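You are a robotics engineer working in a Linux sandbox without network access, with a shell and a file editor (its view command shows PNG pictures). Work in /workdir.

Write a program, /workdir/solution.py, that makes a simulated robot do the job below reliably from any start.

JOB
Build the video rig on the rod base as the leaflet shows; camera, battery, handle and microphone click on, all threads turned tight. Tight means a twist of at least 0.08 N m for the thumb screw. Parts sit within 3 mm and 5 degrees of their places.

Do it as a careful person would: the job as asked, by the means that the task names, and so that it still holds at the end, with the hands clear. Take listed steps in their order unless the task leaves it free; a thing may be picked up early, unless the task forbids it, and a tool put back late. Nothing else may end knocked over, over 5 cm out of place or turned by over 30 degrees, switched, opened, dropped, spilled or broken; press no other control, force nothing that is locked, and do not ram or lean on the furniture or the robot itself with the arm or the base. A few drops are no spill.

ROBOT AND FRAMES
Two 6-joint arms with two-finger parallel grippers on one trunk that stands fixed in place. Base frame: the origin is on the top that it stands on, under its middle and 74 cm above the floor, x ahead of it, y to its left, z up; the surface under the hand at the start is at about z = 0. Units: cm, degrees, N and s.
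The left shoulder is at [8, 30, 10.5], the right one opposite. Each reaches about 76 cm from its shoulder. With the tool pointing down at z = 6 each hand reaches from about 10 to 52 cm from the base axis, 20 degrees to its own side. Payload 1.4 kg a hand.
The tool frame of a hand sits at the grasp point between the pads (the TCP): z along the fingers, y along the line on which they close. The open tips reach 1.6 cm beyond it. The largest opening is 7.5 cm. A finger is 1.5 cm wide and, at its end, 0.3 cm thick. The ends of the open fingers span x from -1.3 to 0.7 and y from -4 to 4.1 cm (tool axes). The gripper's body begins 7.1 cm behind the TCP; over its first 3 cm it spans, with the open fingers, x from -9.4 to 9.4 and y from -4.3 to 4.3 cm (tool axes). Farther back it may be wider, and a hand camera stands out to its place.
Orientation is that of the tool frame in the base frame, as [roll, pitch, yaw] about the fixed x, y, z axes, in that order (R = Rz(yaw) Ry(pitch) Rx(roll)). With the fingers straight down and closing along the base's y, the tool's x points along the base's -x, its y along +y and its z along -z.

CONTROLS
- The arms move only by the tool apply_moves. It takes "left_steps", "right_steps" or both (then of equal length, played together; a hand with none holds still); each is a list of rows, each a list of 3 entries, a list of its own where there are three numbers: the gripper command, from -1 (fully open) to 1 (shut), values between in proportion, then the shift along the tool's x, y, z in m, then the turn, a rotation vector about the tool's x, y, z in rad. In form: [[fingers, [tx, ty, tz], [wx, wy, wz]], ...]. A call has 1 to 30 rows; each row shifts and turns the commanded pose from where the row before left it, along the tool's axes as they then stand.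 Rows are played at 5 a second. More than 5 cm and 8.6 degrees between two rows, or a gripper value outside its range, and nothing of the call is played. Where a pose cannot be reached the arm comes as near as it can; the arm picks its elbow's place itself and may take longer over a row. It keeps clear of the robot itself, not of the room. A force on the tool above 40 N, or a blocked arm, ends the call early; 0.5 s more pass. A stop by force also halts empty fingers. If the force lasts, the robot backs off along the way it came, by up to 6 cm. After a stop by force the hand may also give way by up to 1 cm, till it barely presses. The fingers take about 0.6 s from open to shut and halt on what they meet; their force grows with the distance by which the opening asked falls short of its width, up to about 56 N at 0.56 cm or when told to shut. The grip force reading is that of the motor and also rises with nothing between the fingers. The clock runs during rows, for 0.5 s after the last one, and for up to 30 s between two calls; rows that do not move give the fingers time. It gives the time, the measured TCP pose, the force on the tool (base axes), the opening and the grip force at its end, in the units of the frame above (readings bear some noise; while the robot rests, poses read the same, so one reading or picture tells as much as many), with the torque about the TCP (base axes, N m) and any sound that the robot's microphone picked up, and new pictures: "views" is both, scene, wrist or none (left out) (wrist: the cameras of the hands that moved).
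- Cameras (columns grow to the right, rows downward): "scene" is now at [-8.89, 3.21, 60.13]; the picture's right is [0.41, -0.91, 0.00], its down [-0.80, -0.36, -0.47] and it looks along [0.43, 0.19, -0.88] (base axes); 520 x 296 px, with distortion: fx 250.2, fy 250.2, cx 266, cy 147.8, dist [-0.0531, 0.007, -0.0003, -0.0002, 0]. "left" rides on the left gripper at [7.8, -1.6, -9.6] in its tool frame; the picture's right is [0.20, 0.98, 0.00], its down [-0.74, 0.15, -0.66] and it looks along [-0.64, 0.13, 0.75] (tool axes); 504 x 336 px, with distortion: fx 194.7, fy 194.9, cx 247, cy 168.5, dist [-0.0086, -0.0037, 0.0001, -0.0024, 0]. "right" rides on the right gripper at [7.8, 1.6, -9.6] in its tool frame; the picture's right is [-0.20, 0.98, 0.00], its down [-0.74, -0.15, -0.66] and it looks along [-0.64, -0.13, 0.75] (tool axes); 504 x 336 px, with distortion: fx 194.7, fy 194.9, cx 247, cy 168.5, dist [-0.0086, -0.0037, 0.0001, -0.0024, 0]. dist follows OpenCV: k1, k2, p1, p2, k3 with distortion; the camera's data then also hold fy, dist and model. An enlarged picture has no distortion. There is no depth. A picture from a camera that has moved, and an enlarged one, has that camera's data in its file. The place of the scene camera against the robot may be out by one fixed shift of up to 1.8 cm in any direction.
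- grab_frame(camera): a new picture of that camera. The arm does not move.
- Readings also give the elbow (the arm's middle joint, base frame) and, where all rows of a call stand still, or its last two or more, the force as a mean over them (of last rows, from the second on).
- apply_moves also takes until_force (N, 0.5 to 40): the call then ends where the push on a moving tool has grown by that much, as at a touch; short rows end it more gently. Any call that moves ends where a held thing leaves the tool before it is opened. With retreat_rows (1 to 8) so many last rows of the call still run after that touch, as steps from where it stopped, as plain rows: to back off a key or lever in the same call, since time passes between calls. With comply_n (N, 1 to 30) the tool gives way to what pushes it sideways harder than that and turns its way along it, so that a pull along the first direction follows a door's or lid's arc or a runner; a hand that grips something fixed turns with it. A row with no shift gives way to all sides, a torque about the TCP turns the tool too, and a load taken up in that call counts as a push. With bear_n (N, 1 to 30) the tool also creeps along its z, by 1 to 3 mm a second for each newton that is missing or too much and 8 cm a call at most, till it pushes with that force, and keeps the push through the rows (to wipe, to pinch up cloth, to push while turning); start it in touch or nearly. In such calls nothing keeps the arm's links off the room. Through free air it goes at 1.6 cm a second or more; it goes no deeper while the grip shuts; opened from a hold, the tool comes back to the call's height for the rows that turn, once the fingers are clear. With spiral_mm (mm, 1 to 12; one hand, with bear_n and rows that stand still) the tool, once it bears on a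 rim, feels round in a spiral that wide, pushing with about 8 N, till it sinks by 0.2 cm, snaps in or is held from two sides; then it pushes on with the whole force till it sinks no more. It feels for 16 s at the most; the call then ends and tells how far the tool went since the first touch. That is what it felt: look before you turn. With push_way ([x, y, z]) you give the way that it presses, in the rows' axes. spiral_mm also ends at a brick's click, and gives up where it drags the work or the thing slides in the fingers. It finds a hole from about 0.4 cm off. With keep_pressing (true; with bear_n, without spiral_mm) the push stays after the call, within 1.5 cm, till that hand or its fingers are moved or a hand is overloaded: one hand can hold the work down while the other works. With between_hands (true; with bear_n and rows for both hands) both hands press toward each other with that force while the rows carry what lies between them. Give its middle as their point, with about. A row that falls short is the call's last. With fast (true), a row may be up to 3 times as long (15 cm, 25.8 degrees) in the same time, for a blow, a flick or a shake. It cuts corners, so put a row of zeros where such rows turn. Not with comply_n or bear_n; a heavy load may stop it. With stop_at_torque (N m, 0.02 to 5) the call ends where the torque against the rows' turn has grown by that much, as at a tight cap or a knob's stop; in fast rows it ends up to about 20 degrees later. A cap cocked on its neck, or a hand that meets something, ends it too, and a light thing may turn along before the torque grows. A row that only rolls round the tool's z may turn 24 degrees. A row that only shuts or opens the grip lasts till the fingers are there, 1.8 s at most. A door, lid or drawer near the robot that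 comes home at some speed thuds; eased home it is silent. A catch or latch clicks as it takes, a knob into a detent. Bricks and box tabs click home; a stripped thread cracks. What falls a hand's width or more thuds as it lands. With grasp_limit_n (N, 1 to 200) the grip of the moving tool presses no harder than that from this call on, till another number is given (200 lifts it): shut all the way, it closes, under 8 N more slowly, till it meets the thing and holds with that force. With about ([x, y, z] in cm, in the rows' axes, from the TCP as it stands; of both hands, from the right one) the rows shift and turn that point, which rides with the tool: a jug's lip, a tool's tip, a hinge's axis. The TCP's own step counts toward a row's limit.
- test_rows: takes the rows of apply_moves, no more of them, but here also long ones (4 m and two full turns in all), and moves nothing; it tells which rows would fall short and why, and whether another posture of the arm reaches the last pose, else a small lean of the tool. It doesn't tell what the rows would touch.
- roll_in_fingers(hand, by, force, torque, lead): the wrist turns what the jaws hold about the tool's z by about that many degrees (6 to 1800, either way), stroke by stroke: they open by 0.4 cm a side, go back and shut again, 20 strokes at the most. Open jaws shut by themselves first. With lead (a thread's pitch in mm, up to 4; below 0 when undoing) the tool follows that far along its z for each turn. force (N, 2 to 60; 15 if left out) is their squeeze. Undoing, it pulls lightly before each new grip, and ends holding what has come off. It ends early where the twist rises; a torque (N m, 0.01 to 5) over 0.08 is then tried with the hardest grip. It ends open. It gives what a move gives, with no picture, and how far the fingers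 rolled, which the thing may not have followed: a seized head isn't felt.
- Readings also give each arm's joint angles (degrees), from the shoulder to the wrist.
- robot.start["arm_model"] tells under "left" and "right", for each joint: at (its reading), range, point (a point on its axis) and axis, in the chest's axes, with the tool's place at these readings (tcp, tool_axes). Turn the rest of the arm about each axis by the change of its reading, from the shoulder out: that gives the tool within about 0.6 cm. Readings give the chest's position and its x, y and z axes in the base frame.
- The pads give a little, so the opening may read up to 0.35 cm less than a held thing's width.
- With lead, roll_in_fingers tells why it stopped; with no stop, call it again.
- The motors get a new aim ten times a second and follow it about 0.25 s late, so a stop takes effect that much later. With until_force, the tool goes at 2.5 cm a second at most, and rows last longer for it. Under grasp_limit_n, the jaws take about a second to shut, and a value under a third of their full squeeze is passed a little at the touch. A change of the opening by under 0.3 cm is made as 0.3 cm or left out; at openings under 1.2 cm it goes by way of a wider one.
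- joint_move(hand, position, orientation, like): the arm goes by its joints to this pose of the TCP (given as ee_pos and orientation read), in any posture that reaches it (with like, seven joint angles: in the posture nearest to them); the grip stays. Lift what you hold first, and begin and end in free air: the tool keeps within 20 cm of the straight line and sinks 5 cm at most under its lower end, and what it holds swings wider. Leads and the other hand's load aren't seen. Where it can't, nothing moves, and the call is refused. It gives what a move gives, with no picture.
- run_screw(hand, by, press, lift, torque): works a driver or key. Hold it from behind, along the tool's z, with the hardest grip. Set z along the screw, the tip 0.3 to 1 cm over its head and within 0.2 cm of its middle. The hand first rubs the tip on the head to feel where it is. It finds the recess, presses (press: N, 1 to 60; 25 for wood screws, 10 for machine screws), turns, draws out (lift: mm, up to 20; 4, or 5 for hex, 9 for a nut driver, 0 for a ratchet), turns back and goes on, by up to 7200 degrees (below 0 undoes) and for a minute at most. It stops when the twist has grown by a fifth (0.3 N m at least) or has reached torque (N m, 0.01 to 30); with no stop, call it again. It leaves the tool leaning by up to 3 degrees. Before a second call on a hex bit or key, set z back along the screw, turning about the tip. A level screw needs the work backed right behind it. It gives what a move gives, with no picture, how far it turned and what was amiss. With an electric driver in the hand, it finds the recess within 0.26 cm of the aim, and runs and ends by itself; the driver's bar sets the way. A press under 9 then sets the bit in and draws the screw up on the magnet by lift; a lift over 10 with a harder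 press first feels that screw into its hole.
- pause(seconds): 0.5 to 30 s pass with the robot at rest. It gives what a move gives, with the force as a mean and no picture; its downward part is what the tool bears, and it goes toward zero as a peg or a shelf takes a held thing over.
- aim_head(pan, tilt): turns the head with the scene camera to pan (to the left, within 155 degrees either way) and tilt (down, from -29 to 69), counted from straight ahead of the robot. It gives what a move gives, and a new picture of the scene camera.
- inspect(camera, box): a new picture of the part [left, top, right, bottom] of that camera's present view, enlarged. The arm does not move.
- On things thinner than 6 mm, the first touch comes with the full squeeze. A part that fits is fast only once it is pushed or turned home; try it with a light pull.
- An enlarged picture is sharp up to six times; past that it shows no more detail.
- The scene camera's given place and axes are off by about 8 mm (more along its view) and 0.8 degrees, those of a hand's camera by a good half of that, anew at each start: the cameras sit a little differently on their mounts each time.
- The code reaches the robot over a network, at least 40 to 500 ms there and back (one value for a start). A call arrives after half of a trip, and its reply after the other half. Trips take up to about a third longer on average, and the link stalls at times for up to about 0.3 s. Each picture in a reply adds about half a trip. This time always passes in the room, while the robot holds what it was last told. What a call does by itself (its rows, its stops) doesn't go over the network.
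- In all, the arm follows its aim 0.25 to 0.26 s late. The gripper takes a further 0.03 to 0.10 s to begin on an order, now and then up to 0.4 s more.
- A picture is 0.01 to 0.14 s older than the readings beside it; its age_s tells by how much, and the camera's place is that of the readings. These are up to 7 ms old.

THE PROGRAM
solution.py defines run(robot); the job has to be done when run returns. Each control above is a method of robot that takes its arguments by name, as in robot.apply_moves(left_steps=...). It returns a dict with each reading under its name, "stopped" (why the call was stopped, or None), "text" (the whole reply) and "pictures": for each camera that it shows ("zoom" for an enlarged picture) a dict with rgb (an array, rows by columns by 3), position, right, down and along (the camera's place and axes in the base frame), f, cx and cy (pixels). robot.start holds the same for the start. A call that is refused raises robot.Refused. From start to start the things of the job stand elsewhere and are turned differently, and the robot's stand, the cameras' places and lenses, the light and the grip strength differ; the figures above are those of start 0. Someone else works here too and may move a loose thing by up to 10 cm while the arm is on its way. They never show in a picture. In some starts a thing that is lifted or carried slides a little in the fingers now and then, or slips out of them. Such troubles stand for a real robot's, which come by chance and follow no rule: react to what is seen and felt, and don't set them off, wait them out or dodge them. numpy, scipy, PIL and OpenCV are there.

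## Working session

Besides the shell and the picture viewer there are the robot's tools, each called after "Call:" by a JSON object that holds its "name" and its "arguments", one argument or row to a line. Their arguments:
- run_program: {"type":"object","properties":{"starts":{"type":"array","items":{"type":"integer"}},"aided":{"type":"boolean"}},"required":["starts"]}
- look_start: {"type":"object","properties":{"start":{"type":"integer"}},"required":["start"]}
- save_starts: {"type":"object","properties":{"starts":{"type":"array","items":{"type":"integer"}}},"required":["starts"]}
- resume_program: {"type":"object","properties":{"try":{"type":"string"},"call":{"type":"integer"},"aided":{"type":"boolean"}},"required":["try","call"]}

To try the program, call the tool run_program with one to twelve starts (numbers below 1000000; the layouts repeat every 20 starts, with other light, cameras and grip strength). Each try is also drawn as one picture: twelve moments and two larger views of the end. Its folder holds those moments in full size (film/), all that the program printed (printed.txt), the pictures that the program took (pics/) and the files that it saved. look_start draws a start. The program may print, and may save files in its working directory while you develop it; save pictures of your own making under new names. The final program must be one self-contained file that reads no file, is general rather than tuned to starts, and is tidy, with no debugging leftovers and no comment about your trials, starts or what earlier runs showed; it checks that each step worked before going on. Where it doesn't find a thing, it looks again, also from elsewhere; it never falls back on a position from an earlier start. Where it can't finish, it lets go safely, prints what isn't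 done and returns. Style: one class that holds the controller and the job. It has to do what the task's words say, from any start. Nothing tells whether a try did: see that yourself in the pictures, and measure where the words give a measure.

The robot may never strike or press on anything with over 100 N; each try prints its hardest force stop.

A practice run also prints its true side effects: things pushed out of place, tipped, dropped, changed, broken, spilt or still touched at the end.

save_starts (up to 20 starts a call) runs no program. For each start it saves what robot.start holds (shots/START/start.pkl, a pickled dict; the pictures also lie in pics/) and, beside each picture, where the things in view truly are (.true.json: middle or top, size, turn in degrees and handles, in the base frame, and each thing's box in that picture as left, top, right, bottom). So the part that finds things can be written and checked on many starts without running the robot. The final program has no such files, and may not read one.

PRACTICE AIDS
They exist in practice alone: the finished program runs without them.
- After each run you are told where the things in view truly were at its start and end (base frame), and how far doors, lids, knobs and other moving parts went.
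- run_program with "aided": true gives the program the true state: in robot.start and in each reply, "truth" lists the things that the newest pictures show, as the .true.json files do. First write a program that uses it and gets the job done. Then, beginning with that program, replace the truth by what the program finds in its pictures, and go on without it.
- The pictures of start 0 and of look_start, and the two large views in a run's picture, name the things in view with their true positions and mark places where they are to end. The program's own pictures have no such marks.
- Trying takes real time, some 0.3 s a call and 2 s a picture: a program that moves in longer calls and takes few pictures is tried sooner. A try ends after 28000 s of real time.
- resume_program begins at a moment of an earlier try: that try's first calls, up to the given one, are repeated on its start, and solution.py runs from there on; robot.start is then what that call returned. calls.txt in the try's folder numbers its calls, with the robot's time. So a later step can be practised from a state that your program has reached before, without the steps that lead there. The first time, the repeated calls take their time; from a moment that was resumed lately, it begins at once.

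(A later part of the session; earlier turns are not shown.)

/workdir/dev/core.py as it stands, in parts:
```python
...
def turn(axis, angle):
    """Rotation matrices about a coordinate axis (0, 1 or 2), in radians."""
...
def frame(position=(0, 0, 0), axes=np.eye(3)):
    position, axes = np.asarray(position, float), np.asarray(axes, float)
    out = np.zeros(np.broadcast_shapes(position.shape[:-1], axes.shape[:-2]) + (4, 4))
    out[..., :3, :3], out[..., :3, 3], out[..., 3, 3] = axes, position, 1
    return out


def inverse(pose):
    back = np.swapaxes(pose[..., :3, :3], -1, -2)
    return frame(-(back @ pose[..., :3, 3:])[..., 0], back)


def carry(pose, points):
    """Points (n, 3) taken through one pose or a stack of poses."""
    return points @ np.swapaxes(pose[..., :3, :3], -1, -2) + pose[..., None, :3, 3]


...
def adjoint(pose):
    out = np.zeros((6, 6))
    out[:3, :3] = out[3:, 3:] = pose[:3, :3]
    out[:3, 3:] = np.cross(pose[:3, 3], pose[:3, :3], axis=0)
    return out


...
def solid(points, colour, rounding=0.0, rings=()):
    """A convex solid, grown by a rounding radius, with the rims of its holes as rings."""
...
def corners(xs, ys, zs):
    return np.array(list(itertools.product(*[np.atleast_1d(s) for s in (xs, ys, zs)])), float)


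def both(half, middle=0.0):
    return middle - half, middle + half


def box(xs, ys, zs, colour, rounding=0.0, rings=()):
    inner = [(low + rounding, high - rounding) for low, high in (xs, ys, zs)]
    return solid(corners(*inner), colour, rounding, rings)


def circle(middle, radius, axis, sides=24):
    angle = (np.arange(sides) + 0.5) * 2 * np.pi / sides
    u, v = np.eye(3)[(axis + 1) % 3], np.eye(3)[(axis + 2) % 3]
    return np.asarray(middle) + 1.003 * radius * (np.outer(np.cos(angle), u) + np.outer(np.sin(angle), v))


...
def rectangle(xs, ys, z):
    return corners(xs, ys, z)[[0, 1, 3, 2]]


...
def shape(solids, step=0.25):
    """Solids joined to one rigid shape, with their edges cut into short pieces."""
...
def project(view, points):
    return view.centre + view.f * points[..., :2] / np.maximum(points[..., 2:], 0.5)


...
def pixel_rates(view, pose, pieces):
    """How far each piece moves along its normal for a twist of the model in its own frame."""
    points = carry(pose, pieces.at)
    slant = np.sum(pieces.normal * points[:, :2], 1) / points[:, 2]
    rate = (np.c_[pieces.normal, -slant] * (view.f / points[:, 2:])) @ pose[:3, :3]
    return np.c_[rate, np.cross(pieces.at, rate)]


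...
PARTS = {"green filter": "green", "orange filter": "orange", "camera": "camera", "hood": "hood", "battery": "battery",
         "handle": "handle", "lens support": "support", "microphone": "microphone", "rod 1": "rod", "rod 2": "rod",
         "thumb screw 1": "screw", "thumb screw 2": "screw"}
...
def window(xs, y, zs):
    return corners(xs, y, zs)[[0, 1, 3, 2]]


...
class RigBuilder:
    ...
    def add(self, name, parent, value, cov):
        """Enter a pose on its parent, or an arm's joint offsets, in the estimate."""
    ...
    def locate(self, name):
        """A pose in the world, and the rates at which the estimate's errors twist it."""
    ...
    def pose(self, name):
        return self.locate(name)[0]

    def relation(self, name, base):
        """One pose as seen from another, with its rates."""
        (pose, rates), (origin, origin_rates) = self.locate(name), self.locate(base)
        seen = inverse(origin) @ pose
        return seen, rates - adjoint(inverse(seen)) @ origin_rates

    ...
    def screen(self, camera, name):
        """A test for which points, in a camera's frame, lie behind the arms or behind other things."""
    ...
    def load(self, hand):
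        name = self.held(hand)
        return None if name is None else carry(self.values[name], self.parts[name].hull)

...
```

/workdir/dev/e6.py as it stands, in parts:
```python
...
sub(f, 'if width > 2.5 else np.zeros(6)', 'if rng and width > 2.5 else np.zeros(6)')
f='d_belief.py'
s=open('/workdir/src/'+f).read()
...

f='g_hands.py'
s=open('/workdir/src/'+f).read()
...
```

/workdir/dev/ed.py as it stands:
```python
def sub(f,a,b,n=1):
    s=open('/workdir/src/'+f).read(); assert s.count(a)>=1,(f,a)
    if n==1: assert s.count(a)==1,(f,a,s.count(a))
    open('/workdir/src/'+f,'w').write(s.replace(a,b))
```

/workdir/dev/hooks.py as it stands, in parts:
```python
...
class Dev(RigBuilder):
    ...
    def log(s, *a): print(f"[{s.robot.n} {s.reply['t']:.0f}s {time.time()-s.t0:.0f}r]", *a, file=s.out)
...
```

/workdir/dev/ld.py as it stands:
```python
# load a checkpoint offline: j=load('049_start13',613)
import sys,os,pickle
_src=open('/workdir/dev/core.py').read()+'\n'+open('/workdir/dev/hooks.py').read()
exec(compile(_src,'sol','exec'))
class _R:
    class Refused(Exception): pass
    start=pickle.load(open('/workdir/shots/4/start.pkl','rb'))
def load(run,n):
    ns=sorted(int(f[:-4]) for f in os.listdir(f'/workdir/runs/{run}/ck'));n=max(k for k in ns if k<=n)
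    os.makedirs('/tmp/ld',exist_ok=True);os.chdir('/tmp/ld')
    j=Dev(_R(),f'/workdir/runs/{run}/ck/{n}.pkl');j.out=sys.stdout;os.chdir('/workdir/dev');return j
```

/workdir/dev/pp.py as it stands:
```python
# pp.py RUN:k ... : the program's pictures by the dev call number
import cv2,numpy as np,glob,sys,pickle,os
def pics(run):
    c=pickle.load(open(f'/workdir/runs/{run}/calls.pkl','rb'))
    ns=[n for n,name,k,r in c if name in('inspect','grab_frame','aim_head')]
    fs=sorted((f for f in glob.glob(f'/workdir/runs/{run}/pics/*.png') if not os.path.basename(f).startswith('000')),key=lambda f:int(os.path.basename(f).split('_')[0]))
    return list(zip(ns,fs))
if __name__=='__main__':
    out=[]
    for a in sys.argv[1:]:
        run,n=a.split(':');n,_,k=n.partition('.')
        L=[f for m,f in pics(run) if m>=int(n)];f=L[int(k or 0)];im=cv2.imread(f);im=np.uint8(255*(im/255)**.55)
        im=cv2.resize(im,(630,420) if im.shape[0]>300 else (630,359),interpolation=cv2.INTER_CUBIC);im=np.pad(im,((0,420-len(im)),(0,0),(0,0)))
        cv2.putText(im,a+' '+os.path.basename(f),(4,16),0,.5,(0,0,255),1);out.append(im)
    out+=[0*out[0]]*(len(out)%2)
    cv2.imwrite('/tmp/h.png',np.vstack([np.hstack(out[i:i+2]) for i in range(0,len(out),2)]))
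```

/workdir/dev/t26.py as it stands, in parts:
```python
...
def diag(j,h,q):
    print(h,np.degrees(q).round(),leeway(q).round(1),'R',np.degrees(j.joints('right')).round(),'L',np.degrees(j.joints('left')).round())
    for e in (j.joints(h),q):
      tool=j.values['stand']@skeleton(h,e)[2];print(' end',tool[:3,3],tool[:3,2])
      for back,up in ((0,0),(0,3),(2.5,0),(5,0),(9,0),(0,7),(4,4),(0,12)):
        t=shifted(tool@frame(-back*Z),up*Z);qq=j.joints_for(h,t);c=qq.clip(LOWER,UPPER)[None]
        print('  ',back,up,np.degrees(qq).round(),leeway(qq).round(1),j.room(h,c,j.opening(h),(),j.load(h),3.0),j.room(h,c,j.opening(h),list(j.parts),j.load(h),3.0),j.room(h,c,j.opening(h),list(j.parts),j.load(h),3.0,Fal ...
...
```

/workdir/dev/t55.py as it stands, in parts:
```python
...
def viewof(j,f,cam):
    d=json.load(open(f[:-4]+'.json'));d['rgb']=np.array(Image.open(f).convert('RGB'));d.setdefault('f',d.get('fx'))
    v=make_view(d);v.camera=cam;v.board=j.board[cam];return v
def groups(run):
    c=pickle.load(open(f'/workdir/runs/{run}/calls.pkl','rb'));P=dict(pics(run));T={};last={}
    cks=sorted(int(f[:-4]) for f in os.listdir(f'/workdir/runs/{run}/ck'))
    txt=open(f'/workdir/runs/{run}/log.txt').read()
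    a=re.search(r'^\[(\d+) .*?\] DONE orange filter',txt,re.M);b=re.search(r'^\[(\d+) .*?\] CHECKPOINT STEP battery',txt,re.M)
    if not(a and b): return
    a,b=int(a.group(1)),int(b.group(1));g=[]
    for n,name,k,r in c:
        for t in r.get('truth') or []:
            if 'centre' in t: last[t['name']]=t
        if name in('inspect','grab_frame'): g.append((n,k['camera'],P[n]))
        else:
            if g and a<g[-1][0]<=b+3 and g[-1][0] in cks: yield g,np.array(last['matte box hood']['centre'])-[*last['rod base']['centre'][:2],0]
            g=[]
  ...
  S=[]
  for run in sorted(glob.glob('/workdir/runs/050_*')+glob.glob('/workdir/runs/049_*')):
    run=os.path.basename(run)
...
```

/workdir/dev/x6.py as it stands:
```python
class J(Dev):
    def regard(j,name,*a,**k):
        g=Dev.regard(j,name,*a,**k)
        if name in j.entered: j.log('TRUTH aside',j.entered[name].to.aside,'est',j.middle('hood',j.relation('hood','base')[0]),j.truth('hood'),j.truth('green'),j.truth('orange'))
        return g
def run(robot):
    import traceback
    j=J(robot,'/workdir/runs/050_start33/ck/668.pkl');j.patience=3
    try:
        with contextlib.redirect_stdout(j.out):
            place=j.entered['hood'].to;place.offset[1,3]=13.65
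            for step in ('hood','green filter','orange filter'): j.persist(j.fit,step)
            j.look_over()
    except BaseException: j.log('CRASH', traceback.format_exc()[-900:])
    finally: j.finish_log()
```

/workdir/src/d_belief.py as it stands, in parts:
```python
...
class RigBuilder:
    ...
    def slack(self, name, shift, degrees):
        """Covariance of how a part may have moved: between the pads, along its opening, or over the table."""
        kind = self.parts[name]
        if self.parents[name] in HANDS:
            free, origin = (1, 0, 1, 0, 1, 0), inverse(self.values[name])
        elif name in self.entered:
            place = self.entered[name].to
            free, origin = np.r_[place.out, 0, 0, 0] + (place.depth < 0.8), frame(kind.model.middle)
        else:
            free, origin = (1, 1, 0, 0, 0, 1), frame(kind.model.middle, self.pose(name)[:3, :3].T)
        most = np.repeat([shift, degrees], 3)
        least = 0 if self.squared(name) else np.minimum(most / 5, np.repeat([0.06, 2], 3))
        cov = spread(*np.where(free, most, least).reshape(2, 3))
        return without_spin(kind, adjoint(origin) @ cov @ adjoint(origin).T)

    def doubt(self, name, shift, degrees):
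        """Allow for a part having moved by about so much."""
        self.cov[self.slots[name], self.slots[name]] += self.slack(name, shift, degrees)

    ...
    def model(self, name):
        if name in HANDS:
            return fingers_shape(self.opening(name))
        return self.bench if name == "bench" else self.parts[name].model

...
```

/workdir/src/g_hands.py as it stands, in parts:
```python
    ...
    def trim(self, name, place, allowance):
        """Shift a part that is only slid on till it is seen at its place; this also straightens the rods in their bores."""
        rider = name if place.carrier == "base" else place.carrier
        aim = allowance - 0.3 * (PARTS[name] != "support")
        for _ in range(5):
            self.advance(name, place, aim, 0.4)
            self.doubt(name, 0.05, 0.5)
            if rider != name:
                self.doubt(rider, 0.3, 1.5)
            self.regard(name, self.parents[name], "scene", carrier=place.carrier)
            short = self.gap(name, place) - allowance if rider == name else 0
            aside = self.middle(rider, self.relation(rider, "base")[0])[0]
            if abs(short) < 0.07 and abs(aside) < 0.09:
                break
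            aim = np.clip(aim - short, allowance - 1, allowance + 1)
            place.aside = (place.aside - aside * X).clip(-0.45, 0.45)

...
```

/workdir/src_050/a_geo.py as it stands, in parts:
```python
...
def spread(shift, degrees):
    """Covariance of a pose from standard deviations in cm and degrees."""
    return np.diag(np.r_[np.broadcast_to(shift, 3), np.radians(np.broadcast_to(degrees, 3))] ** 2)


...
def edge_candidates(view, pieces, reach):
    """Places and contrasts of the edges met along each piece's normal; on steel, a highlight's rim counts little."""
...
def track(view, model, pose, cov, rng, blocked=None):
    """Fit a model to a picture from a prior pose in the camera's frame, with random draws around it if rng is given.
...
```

```bash
cd /workdir/dev; python3 - <<'EOF'
from ed import sub
sub('d_belief.py','''            free, origin = np.r_[place.out, 0, 0, 0] + (place.depth < 0.8), frame(kind.model.middle)
''','''            swing = np.r_[X, Z] * (name == "hood")
            free, origin = np.r_[place.out, 0, 0, 0] + swing + (place.depth < 0.8), frame(kind.model.middle)
''')
sub('g_hands.py','''            if rider != name:
                self.doubt(rider, 0.3, 1.5)
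''','''            if rider != name:
                self.doubt(rider, 0.12, 0.8)
''')
sub('g_hands.py','abs(aside) < 0.09','abs(aside) < 0.05')
EOF
python3 build.py x6.py; grep -n "def trim" -A17 ../src/g_hands.py
```

```text
203:    def trim(self, name, place, allowance):
204-        """Shift a part that is only slid on till it is seen at its place; this also straightens the rods in their bores."""
205-        rider = name if place.carrier == "base" else place.carrier
206-        aim = allowance - 0.3 * (PARTS[name] != "support")
207-        for _ in range(5):
208-            self.advance(name, place, aim, 0.4)
209-            self.doubt(name, 0.05, 0.5)
210-            if rider != name:
211-                self.doubt(rider, 0.12, 0.8)
212-            self.regard(name, self.parents[name], "scene", carrier=place.carrier)
213-            short = self.gap(name, place) - allowance if rider == name else 0
214-            aside = self.middle(rider, self.relation(rider, "base")[0])[0]
215-            if abs(short) < 0.07 and abs(aside) < 0.05:
216-                break
217-            aim = np.clip(aim - short, allowance - 1, allowance + 1)
218-            place.aside = (place.aside - aside * X).clip(-0.45, 0.45)
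219-
220-    def deepen(self, name, place):
```

Call:
{"name": "resume_program", "arguments": {
  "try": "050_start33",
  "call": 668,
  "aided": true
}}

```text
start 33: the program ran to its end; ended at 1995 s after 135 calls; force stops 0; side effects: none; picture: runs/055_start33/film.png
truly, at the start (base frame, cm): rig rod middle [33.6, 40.0, 2.3], turned -90.0 degrees; rig rod middle [44.3, 46.9, 1.5], turned 180.0 degrees; lens support middle [28.5, 21.7, 2.8], turned -125.0 degrees; matte box hood middle [22.0, 43.1, 6.1], turned -104.0 degrees; orange filter slide middle [43.0, 22.8, 5.8], turned -90.0 degrees; green filter slide middle [43.0, 17.2, 5.8], turned -90.0 degrees; thumb screw middle [44.0, 0.8, 1.7], turned -87.0 degrees; thumb screw middle [36.0, 23.3, 1.8], turned 151.0 degrees; box camera middle [22.9, -20.6, 3.6], turned 175.0 degrees; block battery middle [45.1, -24.7, 2.8], turned -167.0 degrees; top handle middle [36.3, -33.9, 1.9], turned -12.0 degrees; rig microphone middle [45.5, -12.6, 2.3], turned -29.0 degrees; white lead middle [42.0, -38.0, 0.3]; green lead middle [42.0, -41.5, 0.3]; yellow lead middle [42.0, -45.0, 0.3]; white plug middle [25.0, -38.0, 0.6], turned -90.0 degrees
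truly, at the end (base frame, cm): rig rod middle [33.0, 12.5, 2.9], turned 89.0 degrees; rig rod middle [27.0, 12.5, 2.9], turned 89.0 degrees; lens support middle [30.0, 13.4, 3.6], turned -91.0 degrees; matte box hood middle [30.1, 18.9, 6.8], turned -90.0 degrees; orange filter slide middle [30.0, 18.4, 9.3], turned -90.0 degrees; green filter slide middle [30.1, 16.7, 9.3], turned -90.0 degrees; thumb screw middle [27.0, 9.4, 5.2], turned -117.0 degrees; box camera middle [30.0, 6.7, 8.1], turned -90.0 degrees; block battery middle [45.1, -24.8, 2.8], turned -167.0 degrees; top handle middle [36.3, -34.0, 1.8], turned -10.0 degrees; rig microphone middle [45.5, -12.6, 2.3], turned -28.0 degrees; video rig work board middle [35.5, 8.5, 1.5], turned -90.0 degrees; rod base middle [30.0, 2.0, 2.8], turned -90.0 degrees; blue plug middle [25.0, 56.0, 0.6], turned -90.0 degrees; video rig leaflet middle [64.7, 10.2, 13.3], turned -91.0 degrees; blue lead middle [42.0, 56.0, 0.3]
```

```bash
cd /workdir/dev; grep "TRUTH\|advance\|LEFT\|VERIFY" ../runs/055_start33/log.txt | cut -c1-200 | tail -60
```

```text
[669 1733s 15r]   advance to 0.00 got 0.21 lag [-0.19  0.09  0.12 -0.29  0.07 -0.04] F [-1.5, -0.1, -1.6] side [-0.01 -0.01  0.08] [0.11 0.06 0.3 ]
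[670 1736s 20r]   advance to -0.34 got 0.04 lag [-0.26  0.14  0.09 -0.4   0.25 -0.47] F [-0.1, 1.0, -1.0] side [-0.03 -0.04  0.08] [0.46 0.07 0.03]
[672 1736s 22r] TRUTH aside [ 0.  0. -0.] est [-0.01 16.86  7.03] [([30.1, 18.8, 6.9], -91.0, 1)] [([43.0, 17.2, 5.8], -90.0, 0)] [([43.0, 22.8, 5.8], -90.0, 0)]
[673 1740s 27r]   advance to -0.42 got 0.04 lag [-0.13  0.26  0.02 -0.39  0.72 -0.33] F [-0.2, -0.6, -0.8] side [-0.01 -0.06  0.12] [ 0.77 -0.17  0.19]
[675 1740s 29r] TRUTH aside [0.01 0.   0.  ] est [-0.01 16.82  7.05] [([30.1, 18.8, 6.9], -91.0, 1)] [([43.0, 17.2, 5.8], -90.0, 0)] [([43.0, 22.8, 5.8], -90.0, 0)]
[682 1746s 38r] TRUTH aside [0.01 0.   0.  ] est [ 0.02 16.92  6.96] [([30.1, 18.9, 6.8], -90.0, 1)] [([43.0, 17.2, 5.8], -90.0, 0)] [([43.0, 22.8, 5.8], -90.0, 0)]
[682 1746s 38r] LEFT hood [ 0.1  13.63  1.67 -0.02  0.   -0.01] off [0.08 0.66] [([30.1, 18.9, 6.8], -90.0, 1)]
[712 1817s 97r]   advance to 6.35 got 6.44 lag [ 0.14  0.03  0.16 -0.13  0.06  0.05] F [-0.3, 0.8, -0.6] side [-0.07 -0.1   0.  ] [ 0.   -0.07 -0.21]
[713 1820s 101r]   advance to 5.70 got 5.71 lag [ 0.01  0.22 -0.21  0.13 -0.06 -0.23] F [0.4, -0.7, -0.6] side [-0.06  0.02 -0.  ] [ 0.   -0.11 -0.25]
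[715 1825s 107r]   advance to 4.41 got 4.46 lag [-0.05 -0.1   0.22 -0.19 -0.21 -0.08] F [0.6, 0.8, 1.1] side [-0.  0.  0.] [-0.08  0.15 -0.06]
[716 1828s 110r]   advance to 3.16 got 3.17 lag [-0.1  -0.    0.02  0.05 -0.09 -0.14] F [0.6, -0.5, 0.0] side [ 0.05  0.07 -0.  ] [-0.02 -0.02  0.03]
[717 1830s 115r]   advance to 1.87 got 1.92 lag [-0.12  0.09  0.02 -0.06 -0.08 -0.25] F [-0.1, 0.0, -0.3] side [ 0.01  0.12 -0.  ] [ 0.05 -0.01 -0.03]
[718 1834s 119r]   advance to 0.62 got 0.68 lag [-0.08  0.05  0.09 -0.09 -0.09 -0.22] F [-0.1, -0.2, -0.6] side [ 0.02  0.07 -0.  ] [ 0.02 -0.01 -0.08]
[719 1836s 123r]   advance to 0.00 got 0.14 lag [-0.23  0.17  0.13 -0.09 -0.29 -0.27] F [0.4, -0.4, 0.3] side [ 0.04  0.11 -0.  ] [-0.19 -0.05 -0.02]
[720 1838s 127r]   advance to -0.34 got 0.12 lag [-0.31  0.31  0.68 -0.56 -0.28 -0.47] F [-0.3, 0.3, 2.5] side [ 0.08  0.14 -0.  ] [-0.19 -0.24 -0.1 ]
[722 1838s 129r] TRUTH aside [0. 0. 0.] est [ 0.03 16.9   6.99] [([30.1, 18.9, 6.8], -90.0, 1)] [([30.2, 16.6, 9.4], -90.0, 1)] [([43.0, 22.8, 5.8], -90.0, 0)]
[729 1846s 143r] TRUTH aside [0. 0. 0.] est [ 0.07 16.92  6.99] [([30.1, 18.9, 6.8], -90.0, 1)] [([30.2, 16.6, 9.3], -90.0, 1)] [([43.0, 22.8, 5.8], -90.0, 0)]
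[729 1846s 143r] LEFT green filter [ 0.15 14.77  4.59  0.01  0.01 -0.  ] off [0.23 1.79] [([30.2, 16.6, 9.3], -90.0, 1)]
[763 1923s 210r]   advance to 6.35 got 6.27 lag [ 0.07 -0.15  0.03 -0.19  0.05  0.28] F [-0.4, 0.2, -1.4] side [-0.07 -0.04  0.  ] [0.05 0.27 0.12]
[764 1926s 214r]   advance to 5.70 got 5.55 lag [ 0.2   0.11 -0.39  0.18  0.16  0.19] F [-0.9, 0.6, -0.7] side [-0.1  -0.08  0.  ] [ 0.09  0.04 -0.09]
[766 1930s 220r]   advance to 4.26 got 4.10 lag [ 0.09  0.11 -0.39  0.17 -0.05  0.09] F [-0.2, -0.5, -0.3] side [-0.11 -0.06  0.  ] [-0.02  0.12 -0.13]
[767 1933s 225r]   advance to 2.80 got 2.81 lag [ 0.2   0.03  0.02 -0.14  0.12  0.19] F [1.1, 0.3, -0.1] side [-0.1  -0.11  0.  ] [ 0.05  0.04 -0.11]
[768 1936s 229r]   advance to 1.51 got 1.47 lag [ 0.11 -0.17  0.15 -0.29 -0.02 -0.07] F [0.3, -0.1, -0.6] side [-0.09 -0.07  0.  ] [ 0.17  0.29 -0.27]
[769 1939s 234r]   advance to 0.17 got 0.17 lag [ 0.41  0.03  0.02 -0.21  0.34  0.25] F [0.3, 0.0, 0.5] side [-0.14 -0.14  0.  ] [ 0.22  0.02 -0.16]
[770 1941s 238r]   advance to -0.34 got 0.08 lag [ 0.21  0.34  0.52 -0.34  0.34  0.1 ] F [0.6, -0.2, 1.4] side [ 0.01 -0.11 -0.  ] [-0.01 -0.58 -0.1 ]
[772 1941s 241r] TRUTH aside [0. 0. 0.] est [-0.08 16.88  7.01] [([30.0, 18.9, 6.8], -90.0, 1)] [([30.1, 16.6, 9.3], -90.0, 1)] [([30.0, 18.3, 9.3], -91.0, 1)]
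[773 1945s 247r]   advance to -0.34 got 0.04 lag [ 0.23  0.2   0.53 -0.26  0.54  0.13] F [0.6, -0.2, 1.9] side [ 0.16 -0.08 -0.  ] [ 0.14 -0.62  0.01]
[775 1945s 249r] TRUTH aside [0.08 0.   0.  ] est [-0.07 16.87  7.02] [([30.1, 18.9, 6.8], -90.0, 1)] [([30.1, 16.6, 9.3], -90.0, 1)] [([30.0, 18.3, 9.3], -90.0, 1)]
[776 1948s 256r]   advance to -0.34 got 0.00 lag [ 0.25  0.28  0.4  -0.27  0.46  0.13] F [-0.4, -0.3, 1.8] side [ 0.16 -0.09 -0.  ] [ 0.1  -0.53 -0.05]
[778 1948s 258r] TRUTH aside [0.15 0.   0.  ] est [-0.07 16.87  7.03] [([30.1, 18.9, 6.8], -90.0, 1)] [([30.1, 16.6, 9.3], -90.0, 1)] [([30.0, 18.3, 9.3], -90.0, 1)]
[779 1952s 264r]   advance to -0.34 got 0.04 lag [ 0.19  0.22  0.53 -0.41  0.56  0.18] F [-0.4, -0.1, 2.2] side [ 0.25 -0.04 -0.  ] [ 0.18 -0.51  0.1 ]
[781 1952s 266r] TRUTH aside [0.22 0.   0.  ] est [-0.04 16.88  7.04] [([30.1, 18.9, 6.8], -90.0, 1)] [([30.2, 16.6, 9.3], -90.0, 1)] [([30.1, 18.3, 9.3], -90.0, 1)]
[788 1959s 280r] TRUTH aside [0.22 0.   0.  ] est [-0.04 16.88  7.06] [([30.1, 18.9, 6.8], -90.0, 1)] [([30.1, 16.7, 9.3], -90.0, 1)] [([30.0, 18.4, 9.3], -90.0, 0)]
[788 1959s 280r] LEFT orange filter [-0.03 16.49  4.47  0.01  0.02 -0.01] off [0.2  2.09] [([30.0, 18.4, 9.3], -90.0, 0)]
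[794 1984s 294r] TRUTH aside [0.01 0.   0.  ] est [ 0.   16.86  7.08] [([30.1, 18.9, 6.8], -90.0, 1)] [([30.1, 16.7, 9.3], -90.0, 1)] [([30.0, 18.4, 9.3], -90.0, 0)]
[795 1984s 295r] TRUTH aside [0.01 0.   0.  ] est [ 0.03 16.86  7.07] [([30.1, 18.9, 6.8], -90.0, 1)] [([30.1, 16.7, 9.3], -90.0, 1)] [([30.0, 18.4, 9.3], -90.0, 0)]
[795 1984s 295r] VERIFY hood True [-0.03 13.57  1.71 -0.02  0.01 -0.01] error 0.24 [([30.1, 18.9, 6.8], -90.0, 1)]
[798 1988s 299r] TRUTH aside [0. 0. 0.] est [ 0.05 16.85  7.07] [([30.1, 18.9, 6.8], -90.0, 1)] [([30.1, 16.7, 9.3], -90.0, 1)] [([30.0, 18.4, 9.3], -90.0, 0)]
[799 1988s 301r] TRUTH aside [0. 0. 0.] est [ 0.05 16.85  7.06] [([30.1, 18.9, 6.8], -90.0, 1)] [([30.1, 16.7, 9.3], -90.0, 1)] [([30.0, 18.4, 9.3], -90.0, 0)]
[799 1988s 301r] VERIFY green filter True [ 0.02 14.61  4.74 -0.01  0.01 -0.01] error 0.48 [([30.1, 16.7, 9.3], -90.0, 1)]
[802 1992s 305r] TRUTH aside [0.22 0.   0.  ] est [ 0.05 16.85  7.06] [([30.1, 18.9, 6.8], -90.0, 1)] [([30.1, 16.7, 9.3], -90.0, 1)] [([30.0, 18.4, 9.3], -90.0, 0)]
[803 1992s 306r] TRUTH aside [0.22 0.   0.  ] est [ 0.05 16.85  7.06] [([30.1, 18.9, 6.8], -90.0, 1)] [([30.1, 16.7, 9.3], -90.0, 1)] [([30.0, 18.4, 9.3], -90.0, 0)]
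[803 1992s 306r] VERIFY orange filter True [-0.1  16.36  4.66  0.01  0.01 -0.01] error 0.37 [([30.0, 18.4, 9.3], -90.0, 0)]
```

```bash
cd /workdir/dev; cat fit.py; grep -n "^def \|^class " ../src/a_geo.py; sed -n '/^def pieces_in_view/,/^def colour_maps/p' ../src/a_geo.py | head -170
```

```text
import sys,pickle,glob,time
sys.path.insert(0,'/workdir/dev')
from models import *
from viz import *
from scipy.spatial import cKDTree
rng=np.random.default_rng(0)
def fit(name,P,obs,free,iters=4,prior=spread(.3,1.5),psd=.15,verbose=True):
    """obs: list of [view,pose,blocked,group]; poses of a group share one twist (model frame)"""
    P=dict(P)
    for it in range(iters):
        M=build(name,P);Ms=[]
        for k in free:
            m=build(name,{**P,k:P[k]+.01});Ms.append((m,cKDTree(np.c_[m.at,np.abs(m.along)])))
        n=len(free);H=np.eye(n)/psd**2;g=np.zeros(n);groups={};res=[]
        for o in obs:
            r=track(o[0],M,o[1],prior,rng,o[2]);res.append(r)
            if r is None: continue
            o[1]=r.pose
            pc=r.pieces;i=cKDTree(np.c_[M.at,np.abs(M.along)]).query(np.c_[pc.at,np.abs(pc.along)])[1]
            J=np.zeros((len(i),n))
            for k,(m,t) in enumerate(Ms):
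                j=t.query(np.c_[M.at[i],np.abs(M.along[i])])[1]
                d=m.at[j]-M.at[i];d-=M.along[i]*np.sum(d*M.along[i],1)[:,None]
                d+=(m.rounding[j]-M.rounding[i])[:,None]*np.where(pc.rim[:,None],pc.side,unit(M.left[i]+M.right[i]))
                d[np.linalg.norm(d,axis=1)>.05]=0
                J[:,k]=np.sum(r.rates[:,:3]*d,1)/.01
            groups.setdefault(o[3] if o[3] is not None else id(o),[]).append((r,J))
        for G in groups.values():
            r0=G[0][0];A=np.linalg.inv(spread(2,5));B=np.zeros((6,n));a=np.zeros(6)
            for r,J in G:
                w=r.found/r.noise;e=r.error+r.rates@to_twist(inverse(r0.pose)@r.pose)
                A=A+r.rates.T*w@r.rates;B+=r.rates.T*w@J;a+=r.rates.T*w@e;H+=J.T*w@J;g+=J.T*w@e
            H-=B.T@np.linalg.solve(A,B);g-=B.T@np.linalg.solve(A,a)
        d=np.linalg.solve(H,g);sd=np.sqrt(np.diag(np.linalg.inv(H)))
        for k,x in zip(free,d): P[k]=round(float(P[k]+x),3)
    if verbose: print(name,' '.join(f'{k}={P[k]:.2f}'+(f'(±{s:.2f})' if s>.015 else '') for k,s in zip(free,sd)),'| share',np.round([r.share for r in res if r],2).mean().round(2))
    return P,res
def coarse(name,P,obs,keys,rngs,step=.15):
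    P=dict(P)
    def score(P):
        M=build(name,P);s=0;n=0
        for o in obs:
            pc=pieces_in_view(o[0],M,o[1],o[2],3000)
            if not len(pc.at): continue
            kind=np.round(np.arctan2(pc.normal[:,1],pc.normal[:,0])*8/np.pi).astype(int)%8
            c,r=(pc.pixel+.5).astype(int).T
            s+=np.sum(1/(1+(edge_maps(o[0])[kind,r,c]/2)**2));n+=len(c)
        return s/n
    for ks in keys:
        ds=np.arange(-rngs,rngs+.01,step);sc=[score({**P,**{k:P[k]+d for k in ks}}) for d in ds]
        d=ds[np.argmax(sc)]
        for k in ks: P[k]=round(float(P[k]+d),2)
        print(ks,[P[k] for k in ks])
    return P
def scene_data():
    out=[]
    for f in sorted(glob.glob('/workdir/runs/01[789]_start*/log.pkl')):
        D=pickle.load(open(f,'rb'));D['id']=f.split('/')[-2];out.append(D)
    return out
def joint(views,M,pose,cov):
    for k in range(2):
        A=np.linalg.inv(cov);a=np.zeros(6);c=cov if k==0 else spread(.1,.1)
        for v in views:
            r=track(v,M,pose,c,rng)
            if r is None: continue
            A=A+r.info;a+=r.info@r.twist+r.pull
        pose=pose@from_twist(np.linalg.solve(A,a))
    return pose
31:def unit(v):
35:def turn(axis, angle):
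47:def frame(position=(0, 0, 0), axes=np.eye(3)):
54:def inverse(pose):
59:def carry(pose, points):
64:def shifted(pose, by):
68:def from_twist(twist):
72:def to_twist(pose):
76:def apart(a, b):
82:def adjoint(pose):
89:def spread(shift, degrees):
96:def solid(points, colour, rounding=0.0, rings=()):
119:def corners(xs, ys, zs):
123:def both(half, middle=0.0):
127:def box(xs, ys, zs, colour, rounding=0.0, rings=()):
132:def circle(middle, radius, axis, sides=24):
138:def drum(axis, profile, colour, middle=(0, 0, 0), rings=()):
144:def rectangle(xs, ys, z):
148:def foot(half_x, ys, top, colour, depth=0.6, chamfer=0.3):
154:def shape(solids, step=0.25):
174:def skin(solids, count=500):
187:def facing(model, eye):
193:def hidden(model, eye, points, owner=None, margin=-0.03):
215:def gaps(model, points, radii, cap):
227:def outline(model, eye):
244:def select(record, keep):
250:def make_view(picture):
266:def project(view, points):
270:def in_picture(view, pixels, border=3):
274:def edge_maps(view):
289:def pieces_in_view(view, model, pose, blocked=None, most=400):
313:def edge_candidates(view, pieces, reach):
333:def pixel_rates(view, pose, pieces):
341:def mirage_rates(view, pieces):
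349:def coarse_search(view, pieces, pose, cov, rng):
369:def track(view, model, pose, cov, rng, blocked=None):
409:def colour_maps(view):
421:def look_up(view, maps, kinds, points):
426:def near_side(view, model, pose, blocked):
433:def colour_match(view, model, pose, blocked):
439:def thinned(record, count, weight=None):
444:def template(model, eye):
453:def lowest(model, axes):
457:def guesses(view, camera, model, key, rests, spots, floor, count):
495:def about_middle(model, pose, shift, degrees):
def pieces_in_view(view, model, pose, blocked=None, most=400):
    """Visible edge pieces of a model at a pose in the camera's frame, evenly thinned."""
    pieces = outline(model, inverse(pose)[:3, 3])
    points = carry(pose, pieces.at)
    pieces.pixel = project(view, points)
    run = project(view, points + 0.01 * pieces.along @ pose[:3, :3].T) - pieces.pixel
    out = project(view, points + 0.01 * pieces.side @ pose[:3, :3].T) - pieces.pixel
    normal = unit(run[:, ::-1] * [1, -1])
    pieces.normal = normal * np.where(np.sum(normal * out, 1) < 0, -1, 1)[:, None]
    pieces.span = np.linalg.norm(run, axis=1) * 100 * pieces.length
    pieces.depth = points[:, 2]
    pieces.shiny = pieces.rim & np.array([part.colour == "steel" for part in model.solids])[pieces.owner]
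    keep = in_picture(view, pieces.pixel) & (pieces.depth > 3)
    if blocked is not None and keep.any():
        keep[keep] = ~blocked(points[keep])
    pieces = select(pieces, keep)
    if len(pieces.span):
        total = np.cumsum(pieces.span)
        marks = np.arange(total[0] / 2, total[-1], max(3, total[-1] / most))
        pieces = select(pieces, np.unique(np.searchsorted(total, marks)))
        pieces.span = np.full(len(pieces.at), total[-1] / len(pieces.at))
    return pieces


def edge_candidates(view, pieces, reach):
    """Places and contrasts of the edges met along each piece's normal; on steel, a highlight's rim counts little."""
    steps = np.arange(-reach - 2, reach + 2.5, 1.0)
    along = pieces.normal[:, ::-1] * [1, -1]
    profile = 0
    for aside in (-2, -1, 0, 1, 2):
        at = (pieces.pixel + aside * along)[:, None] + steps[:, None] * pieces.normal[:, None]
        profile = profile + cv2.remap(view.image, at.astype(np.float32), None, cv2.INTER_LINEAR,
                                      borderMode=cv2.BORDER_REPLICATE) / 5
    change, level = profile[:, 2:] - profile[:, :-2], profile[:, 2:] + profile[:, :-2] + 50
    light = level * change.sum(2, keepdims=True) / level.sum(2, keepdims=True)
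    change = np.where(pieces.shiny[:, None, None], 4 * (change - light) + np.maximum(light, 0.45 * light), change)
    slope = np.linalg.norm(change, axis=2)
    contrast = np.linalg.norm(change / level, axis=2)[:, 1:-1]
    before, here, after = slope[:, :-2], slope[:, 1:-1], slope[:, 2:]
    peak = (here > before) & (here >= after)
    place = steps[2:-2] + np.where(peak, 0.5 * (after - before) / np.maximum(2 * here - before - after, 1e-6), 0)
    return place, peak * np.clip((contrast - 0.025) / 0.15, 0, 1)


def pixel_rates(view, pose, pieces):
    """How far each piece moves along its normal for a twist of the model in its own frame."""
    points = carry(pose, pieces.at)
    slant = np.sum(pieces.normal * points[:, :2], 1) / points[:, 2]
    rate = (np.c_[pieces.normal, -slant] * (view.f / points[:, 2:])) @ pose[:3, :3]
    return np.c_[rate, np.cross(pieces.at, rate)]


def mirage_rates(view, pieces):
    """How far reflections may seem to move either long side of a steel rod, at its one end and at the other."""
    long = pieces.shiny & (np.abs(pieces.along[:, 1]) > 0.99)
    first = pieces.normal @ pieces.normal[long.argmax()] > 0
    rates = np.c_[first, ~first][:, :, None] * (0.5 + np.outer(pieces.at[:, 1], (1, -1)) / 14)[:, None]
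    return rates.reshape(-1, 4) * (0.07 * long * view.f / pieces.depth)[:, None]


def coarse_search(view, pieces, pose, cov, rng):
    """The twist, drawn from the prior, that best lays the pieces on the picture's edges."""
    pieces = select(pieces, np.linspace(0, len(pieces.at) - 1, min(120, len(pieces.at))).astype(int))
    maps = edge_maps(view)
    kind = np.round(np.arctan2(pieces.normal[:, 1], pieces.normal[:, 0]) * 8 / np.pi).astype(int) % 8
    values, vectors = np.linalg.eigh(cov)
    root = vectors * np.sqrt(values.clip(0))
    rates = pixel_rates(view, pose, pieces) @ root
    width = np.sqrt(np.mean(np.sum(rates ** 2, 1)))
    draws = np.vstack([np.zeros(6), 1.3 * rng.standard_normal((1500, 6))])
    for scale in (0.35, 0.22, 0.13, 0.08, 0.05):
        pixels = project(view, carry(pose @ from_twist(draws @ root.T), pieces.at))
        column, row = np.moveaxis(np.clip(pixels + 0.5, 0, view.size - 1).astype(int), -1, 0)
        blur = max(1.5, scale * width)
        score = np.mean(1 / (1 + (maps[kind, row, column] / blur) ** 2), 1) - 0.004 * np.sum(draws ** 2, 1)
        best = draws[np.argsort(-score)[:25]]
        draws = np.vstack([best, np.repeat(best, 24, 0) + 1.3 * scale * rng.standard_normal((600, 6))])
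    return root @ best[0]


def track(view, model, pose, cov, rng, blocked=None):
    """Fit a model to a picture from a prior pose in the camera's frame, with random draws around it if rng is given.

    Gives the pose, the picture's information about it, and the share of edges that were found.
    """
    pieces = pieces_in_view(view, model, pose, blocked)
    if len(pieces.at) < 12:
        return None
    rates = pixel_rates(view, pose, pieces)
    width = np.sqrt(np.mean(np.sum(rates @ cov * rates, 1)))
    twist = coarse_search(view, pieces, pose, cov, rng) if rng and width > 2.5 else np.zeros(6)
    prior, step = block_diag(np.linalg.inv(cov + 1e-10 * np.eye(6)), np.eye(4)), np.zeros(10)
    for blurs in ((np.clip(0.25 * width, 3, 6), 3, 2.2), (2.2, 1.5, 1.1), (1.1, 0.8, 0.8)):
        now = pose @ from_twist(twist)
        pieces = pieces_in_view(view, model, now, blocked)
        if len(pieces.at) < 12:
            return None
        place, contrast = edge_candidates(view, pieces, int(2.5 * blurs[0]) + 3)
        rates = np.c_[pixel_rates(view, now, pieces), mirage_rates(view, pieces)]
        slack = 0.02 * view.f / pieces.depth
        noise = (0.4 ** 2 + slack ** 2) * max(1.0, len(slack) / 25)
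        step[:6] = 0
        for blur in np.repeat(blurs, 2):
            miss = place - (rates @ step)[:, None]
            chance = contrast * np.exp(-0.5 * miss ** 2 / (blur ** 2 + slack ** 2)[:, None])
            total = chance.sum(1)
            found = total / (total + 0.12)
            error = np.sum(chance * place, 1) / (total + 1e-9)
            weighted = rates.T * (found / noise)
            info, pull = weighted @ rates, weighted @ error
            step = np.linalg.solve(info + prior, pull - prior[:, :6] @ twist)
        twist = to_twist(from_twist(twist) @ from_twist(step[:6]))
    kept = np.c_[np.eye(6), -info[:6, 6:] @ np.linalg.inv(info[6:, 6:] + np.eye(4))]
    info = kept @ info[:, :6]
    return SimpleNamespace(pose=pose @ from_twist(twist), twist=twist, info=info, pull=kept @ pull - info @ step[:6],
                           share=float(np.mean(found) / 0.85), count=len(found),
                           support=float(np.sum((found - 0.4) * pieces.span * np.where(pieces.rim, 1, 0.3))),
                           surprise=float(twist @ prior[:6, :6] @ twist + step[6:] @ step[6:]), pieces=pieces, found=found)


def colour_maps(view):
```

```bash
cd /workdir/dev; cat > t57.py <<'EOF'
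# gather hood views: camera pose in the world from the belief, true hood pose
from t55 import *
O=[]
for run in sorted(glob.glob('/workdir/runs/050_*')):
    run=os.path.basename(run);c=pickle.load(open(f'/workdir/runs/{run}/calls.pkl','rb'));P=dict(pics(run));last={}
    cks=set(int(f[:-4]) for f in os.listdir(f'/workdir/runs/{run}/ck'));txt=open(f'/workdir/runs/{run}/log.txt').read()
    seen=set(int(m.group(1)) for m in re.finditer(r'^\[(\d+) .*?\]   see \w+:hood share',txt,re.M));g=[];count=0;j=None
    for n,name,k,r in c:
        for t in r.get('truth') or []:
            if 'centre' in t: last[t['name']]=t
        if name in('inspect','grab_frame'): g.append((n,k['camera'],P[n],name));continue
        if g and g[-1][0] in cks and any(x[0] in seen for x in g) and count<9:
            d=pickle.load(open(f'/workdir/runs/{run}/ck/{g[-1][0]}.pkl','rb'))
            if d['parents'].get('hood') in('base','bench') and 'hood' in d['parts']:
                if j is None: j=load(run,g[-1][0]);kinds=j.kinds
                j.__dict__.update({k:d[k] for k in('values','cov','parents','slots','motors','aims','reply','entered')});j.parts={n:j.parts.get(n) or kinds[PARTS[n]] for n in d['parts']}
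                count+=1;used=set()
                for m,cam,f,nm in g[::-1]:
                    if nm!='inspect' or cam in used: continue
                    used.add(cam);v=viewof(j,f,cam);seenp=j.relation('hood',cam+' camera')[0]
                    fit=track(v,j.model('hood'),seenp,spread(.05,.3),None,j.screen(cam,'hood'))
                    if fit is None or fit.share<.85 or fit.count<100: continue
                    pc=fit.pieces;place,con=edge_candidates(v,pc,5);ch=con*np.exp(-.5*place**2/2**2);ok=ch.sum(1)>.3
                    px=pc.pixel+pc.normal*((ch*place).sum(1)/(ch.sum(1)+1e-9))[:,None]
                    O.append(dict(run=run,n=m,cam=cam,eye=j.pose(cam+' camera'),hood=j.pose('hood'),on=d['parents']['hood'],f=v.f,centre=v.centre,at=pc.at[ok],along=pc.along[ok],px=px[ok],normal=pc.normal[ok],
                                  true=last['matte box hood'],base=last['rod base'],eyecov=(lambda r:r@j.cov@r.T)(j.locate(cam+' camera')[1])))
        g=[]
    print(run,len(O),flush=True)
pickle.dump(O,open('/workdir/dev/ho.pkl','wb'))
EOF
time python3 t57.py; sed -n '/^def solid/,/^def skin/p' ../src/a_geo.py; sed -n '/^def make_view/,/^def in_picture/p' ../src/a_geo.py
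```

```text
050_start20 16
050_start22 32
050_start24 44
050_start25 60
050_start27 72
050_start28 85
050_start29 98
050_start30 112
050_start31 124
050_start33 138
050_start34 152
050_start38 165
def solid(points, colour, rounding=0.0, rings=()):
    """A convex solid, grown by a rounding radius, with the rims of its holes as rings."""
    points = np.asarray(points, float)
    hull = ConvexHull(points)
    normals = hull.equations[:, :3]
    edges = []
    for face, (corners, others) in enumerate(zip(hull.simplices, hull.neighbors)):
        for k, other in enumerate(others):
            bend = normals[face] @ normals[other]
            if other > face and bend < 0.9999:
                a, b = points[np.delete(corners, k)]
                edges.append((a, b, normals[face], normals[other], bend < 0.8 and rounding < 0.3, rounding))
    for ring, normal in rings:
        edges += [(a, b, normal, normal, True, 0.0) for a, b in zip(ring, np.roll(ring, -1, 0))]
    planes = hull.equations[np.unique(hull.equations.round(4) + 0.0, axis=0, return_index=True)[1]]
    middle = (points.min(0) + points.max(0)) / 2
    return SimpleNamespace(points=points, colour=colour, rounding=rounding, edges=edges,
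                           faces=points[hull.simplices], face_normals=normals,
                           normals=planes[:, :3], offsets=rounding - planes[:, 3], middle=middle,
                           half=np.ptp(points, axis=0) / 2 + rounding,
                           radius=np.linalg.norm(points - middle, axis=1).max() + rounding)


def corners(xs, ys, zs):
    return np.array(list(itertools.product(*[np.atleast_1d(s) for s in (xs, ys, zs)])), float)


def both(half, middle=0.0):
    return middle - half, middle + half


def box(xs, ys, zs, colour, rounding=0.0, rings=()):
    inner = [(low + rounding, high - rounding) for low, high in (xs, ys, zs)]
    return solid(corners(*inner), colour, rounding, rings)


def circle(middle, radius, axis, sides=24):
    angle = (np.arange(sides) + 0.5) * 2 * np.pi / sides
    u, v = np.eye(3)[(axis + 1) % 3], np.eye(3)[(axis + 2) % 3]
    return np.asarray(middle) + 1.003 * radius * (np.outer(np.cos(angle), u) + np.outer(np.sin(angle), v))


def drum(axis, profile, colour, middle=(0, 0, 0), rings=()):
    """A solid of revolution from (place along the axis, radius) pairs."""
    points = [circle(np.array(middle) + along * np.eye(3)[axis], radius, axis) for along, radius in profile]
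    return solid(np.vstack(points), colour, 0.0, rings)


def rectangle(xs, ys, z):
    return corners(xs, ys, z)[[0, 1, 3, 2]]


def foot(half_x, ys, top, colour, depth=0.6, chamfer=0.3):
    """The chamfered plug under a part that clicks on."""
    tip = corners(both(half_x - chamfer), (ys[0] + chamfer, ys[1] - chamfer), top - depth)
    return solid(np.vstack([corners(both(half_x), ys, (top - depth + chamfer, top)), tip]), colour)


def shape(solids, step=0.25):
    """Solids joined to one rigid shape, with their edges cut into short pieces."""
    rows = []
    for owner, part in enumerate(solids):
        for a, b, left, right, crease, rounding in part.edges:
            length = np.linalg.norm(b - a)
            count = max(1, round(length / max(step, length / 60)))
            for share in (np.arange(count) + 0.5) / count:
                rows.append(np.r_[a + share * (b - a), (b - a) / length, left, right,
                                  crease, rounding, length / count, owner])
    rows = np.array(rows)
    points = np.vstack([part.points for part in solids])
    middle = (points.min(0) + points.max(0)) / 2
    return SimpleNamespace(solids=solids, points=points, middle=middle, skin=skin(solids), templates={},
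                           radius=max(np.linalg.norm(s.points - middle, axis=1).max() + s.rounding for s in solids),
                           at=rows[:, :3], along=rows[:, 3:6], left=rows[:, 6:9], right=rows[:, 9:12],
                           crease=rows[:, 12] > 0, rounding=rows[:, 13], length=rows[:, 14],
                           owner=rows[:, 15].astype(int))


def skin(solids, count=500):
def make_view(picture):
    """A picture without lens distortion, with its camera's given pose."""
    rgb, f = np.asarray(picture["rgb"], np.uint8), float(picture["f"])
    centre = np.array([picture["cx"], picture["cy"]], float) - 0.5
    if picture.get("dist") is not None:
        lens = np.array([[f, 0, centre[0]], [0, picture.get("fy", f), centre[1]], [0, 0, 1]])
        plain = np.array([[f, 0, centre[0]], [0, f, centre[1]], [0, 0, 1]])
        grid = cv2.initUndistortRectifyMap(lens, np.asarray(picture["dist"], float), None, plain,
                                           rgb.shape[1::-1], cv2.CV_32FC1)
        rgb = cv2.remap(rgb, *grid, cv2.INTER_CUBIC, borderMode=cv2.BORDER_REPLICATE)
    axes = np.array([picture["right"], picture["down"], picture["along"]], float).T
    return SimpleNamespace(image=rgb.astype(np.float32), f=f, centre=centre, size=np.array(rgb.shape[1::-1]),
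                           given=frame(picture["position"], Rotation.from_matrix(axes).as_matrix()),
                           edge_maps=None, colours=None)


def project(view, points):
    return view.centre + view.f * points[..., :2] / np.maximum(points[..., 2:], 0.5)


def in_picture(view, pixels, border=3):
real	1m8.174s
user	1m19.624s
sys	0m1.346s
```

```bash
cd /workdir/dev; cat > t58.py <<'EOF'
from ld import *
O=pickle.load(open('/workdir/dev/ho.pkl','rb'))
P0=dict(bw=4.3,bl=4.2,bh=2.6,w=4.08,l=3.53,h=9.85,iw=4.08,ib=2.63,it=9.7,fw=5.34,fl=6.34,fb=2.24,ft=10.41,sw=3.62,s1=.87,s2=2.67,sh=.39,ww=2.85,wb=3.6,wt=9.07,y0=0.,by=0.,b0=0.)
def build(p):
    p=SimpleNamespace(**p)
    bores = [(circle((x, p.by, 1.3), 0.8, 1), -Y) for x in (-3, 3)]
    slots = [(rectangle(both(p.sw), both(p.sh, y), p.h), Z) for y in (p.s1, p.s2)]
    flare = np.vstack([corners(both(p.iw), p.l, (p.ib, p.it)), corners(both(p.fw), p.fl, (p.fb, p.ft))])
    return shape([box(both(p.bw), (p.by, p.bl), (p.b0, p.bh), "dark", 0.05, bores),
              box(both(p.w), (p.y0, p.l), (p.bh, p.h), "black", 0, slots + [(window(both(p.ww), p.y0, (p.wb, p.wt)), -Y)]), solid(flare, "black")])
from scipy.spatial import cKDTree
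M=build(P0);keys=list(P0);key=lambda m:np.c_[m.at,np.abs(m.along)]
D=np.zeros((len(M.at),len(keys),3))
for k,kk in enumerate(keys):
    m=build({**P0,kk:P0[kk]+.004});d=m.at[cKDTree(key(m)).query(key(M))[1]]-M.at;d-=M.along*np.sum(d*M.along,1)[:,None];d[np.linalg.norm(d,axis=1)>.02]=0;D[:,k]=d/.004
tree=cKDTree(key(M));n=len(keys)
for sel in ('base','bench','all'):
  H=np.eye(n)/.15**2;g=np.zeros(n);cnt=0
  for o in O:
    if sel!='all' and o['on']!=sel: continue
    t,b=o['true'],o['base'];mid=np.array(t['centre'])-[*b['centre'][:2],0];cnt+=1
    if o['on']=='bench':
        if t['tilt']: continue
        R=turn(2,np.arctan2(o['hood'][1,0],o['hood'][0,0]));mid[2]=t['foot_top_z'][0]+5.3;cov=spread((.15,.15,.01),(.05,.05,1))
    else:
        if abs(mid[1]-16.85)>.2: continue
        R=turn(2,np.radians(.6*(t['yaw']+90)))@turn(0,np.radians(-1));mid[2]=6.83;cov=spread((.04,.04,.02),(.3,.1,.5))
    pose=frame(mid-R@[0,3.2,5.3],R);seen=inverse(o['eye'])@pose
    A=adjoint(frame((0,3.2,5.3)));cov=A@cov@A.T;B=adjoint(inverse(seen));cov=cov+B@(2*o['eyecov'])@B.T
    v=SimpleNamespace(f=o['f'],centre=o['centre']);pc=SimpleNamespace(at=o['at'],normal=o['normal'])
    e=np.sum((o['px']-project(v,carry(seen,pc.at)))*pc.normal,1);r=pixel_rates(v,seen,pc);i=tree.query(np.c_[pc.at,np.abs(o['along'])])[1]
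    J=np.einsum('nj,nkj->nk',r[:,:3],D[i]);sd=(.4**2+(.02*v.f/np.linalg.norm(seen[:3,3]))**2)*len(e)/25
    C=np.linalg.inv(r@cov@r.T+sd*np.eye(len(e)));H+=J.T@C@J;g+=J.T@C@e
  d=np.linalg.solve(H,g);sd=np.sqrt(np.diag(np.linalg.inv(H)))
  print(sel,cnt,' '.join(f'{k}={P0[k]+x:.2f}({x:+.2f}±{s:.2f})' for k,x,s in zip(keys,d,sd)))
EOF
time python3 t58.py
```

```text
base 124 bw=4.23(-0.07±0.00) bl=4.27(+0.07±0.01) bh=2.64(+0.04±0.01) w=4.05(-0.03±0.00) l=3.55(+0.02±0.00) h=10.05(+0.20±0.00) iw=4.03(-0.05±0.00) ib=2.74(+0.11±0.01) it=9.89(+0.19±0.01) fw=5.37(+0.03±0.00) fl=6.38(+0.04±0.00) fb=2.53(+0.29±0.02) ft=10.58(+0.17±0.01) sw=3.61(-0.01±0.00) s1=0.89(+0.02±0.00) s2=2.68(+0.01±0.00) sh=0.38(-0.01±0.00) ww=2.84(-0.01±0.01) wb=3.73(+0.13±0.02) wt=9.29(+0.22±0.01) y0=0.01(+0.01±0.00) by=0.03(+0.03±0.01) b0=-0.01(-0.01±0.01)
bench 41 bw=4.27(-0.03±0.01) bl=4.25(+0.05±0.02) bh=2.63(+0.03±0.01) w=4.07(-0.01±0.01) l=3.53(+0.00±0.02) h=10.03(+0.18±0.01) iw=4.03(-0.05±0.01) ib=2.66(+0.03±0.02) it=9.86(+0.16±0.01) fw=5.36(+0.02±0.01) fl=6.37(+0.03±0.02) fb=2.42(+0.18±0.02) ft=10.54(+0.13±0.01) sw=3.62(+0.00±0.01) s1=0.87(+0.00±0.02) s2=2.67(-0.00±0.02) sh=0.38(-0.01±0.00) ww=2.85(+0.00±0.15) wb=3.60(+0.00±0.15) wt=9.07(+0.00±0.15) y0=0.01(+0.01±0.02) by=-0.00(-0.00±0.02) b0=0.02(+0.02±0.02)
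all 165 bw=4.25(-0.05±0.00) bl=4.27(+0.07±0.01) bh=2.64(+0.04±0.01) w=4.06(-0.02±0.00) l=3.55(+0.02±0.00) h=10.04(+0.19±0.00) iw=4.03(-0.05±0.00) ib=2.71(+0.08±0.01) it=9.89(+0.19±0.01) fw=5.36(+0.02±0.00) fl=6.38(+0.04±0.00) fb=2.47(+0.23±0.01) ft=10.57(+0.16±0.00) sw=3.61(-0.01±0.00) s1=0.89(+0.02±0.00) s2=2.68(+0.01±0.00) sh=0.38(-0.01±0.00) ww=2.84(-0.01±0.01) wb=3.72(+0.12±0.02) wt=9.29(+0.22±0.01) y0=0.01(+0.01±0.00) by=0.02(+0.02±0.00) b0=0.02(+0.02±0.01)
real	0m2.582s
user	0m4.013s
sys	0m0.163s
```

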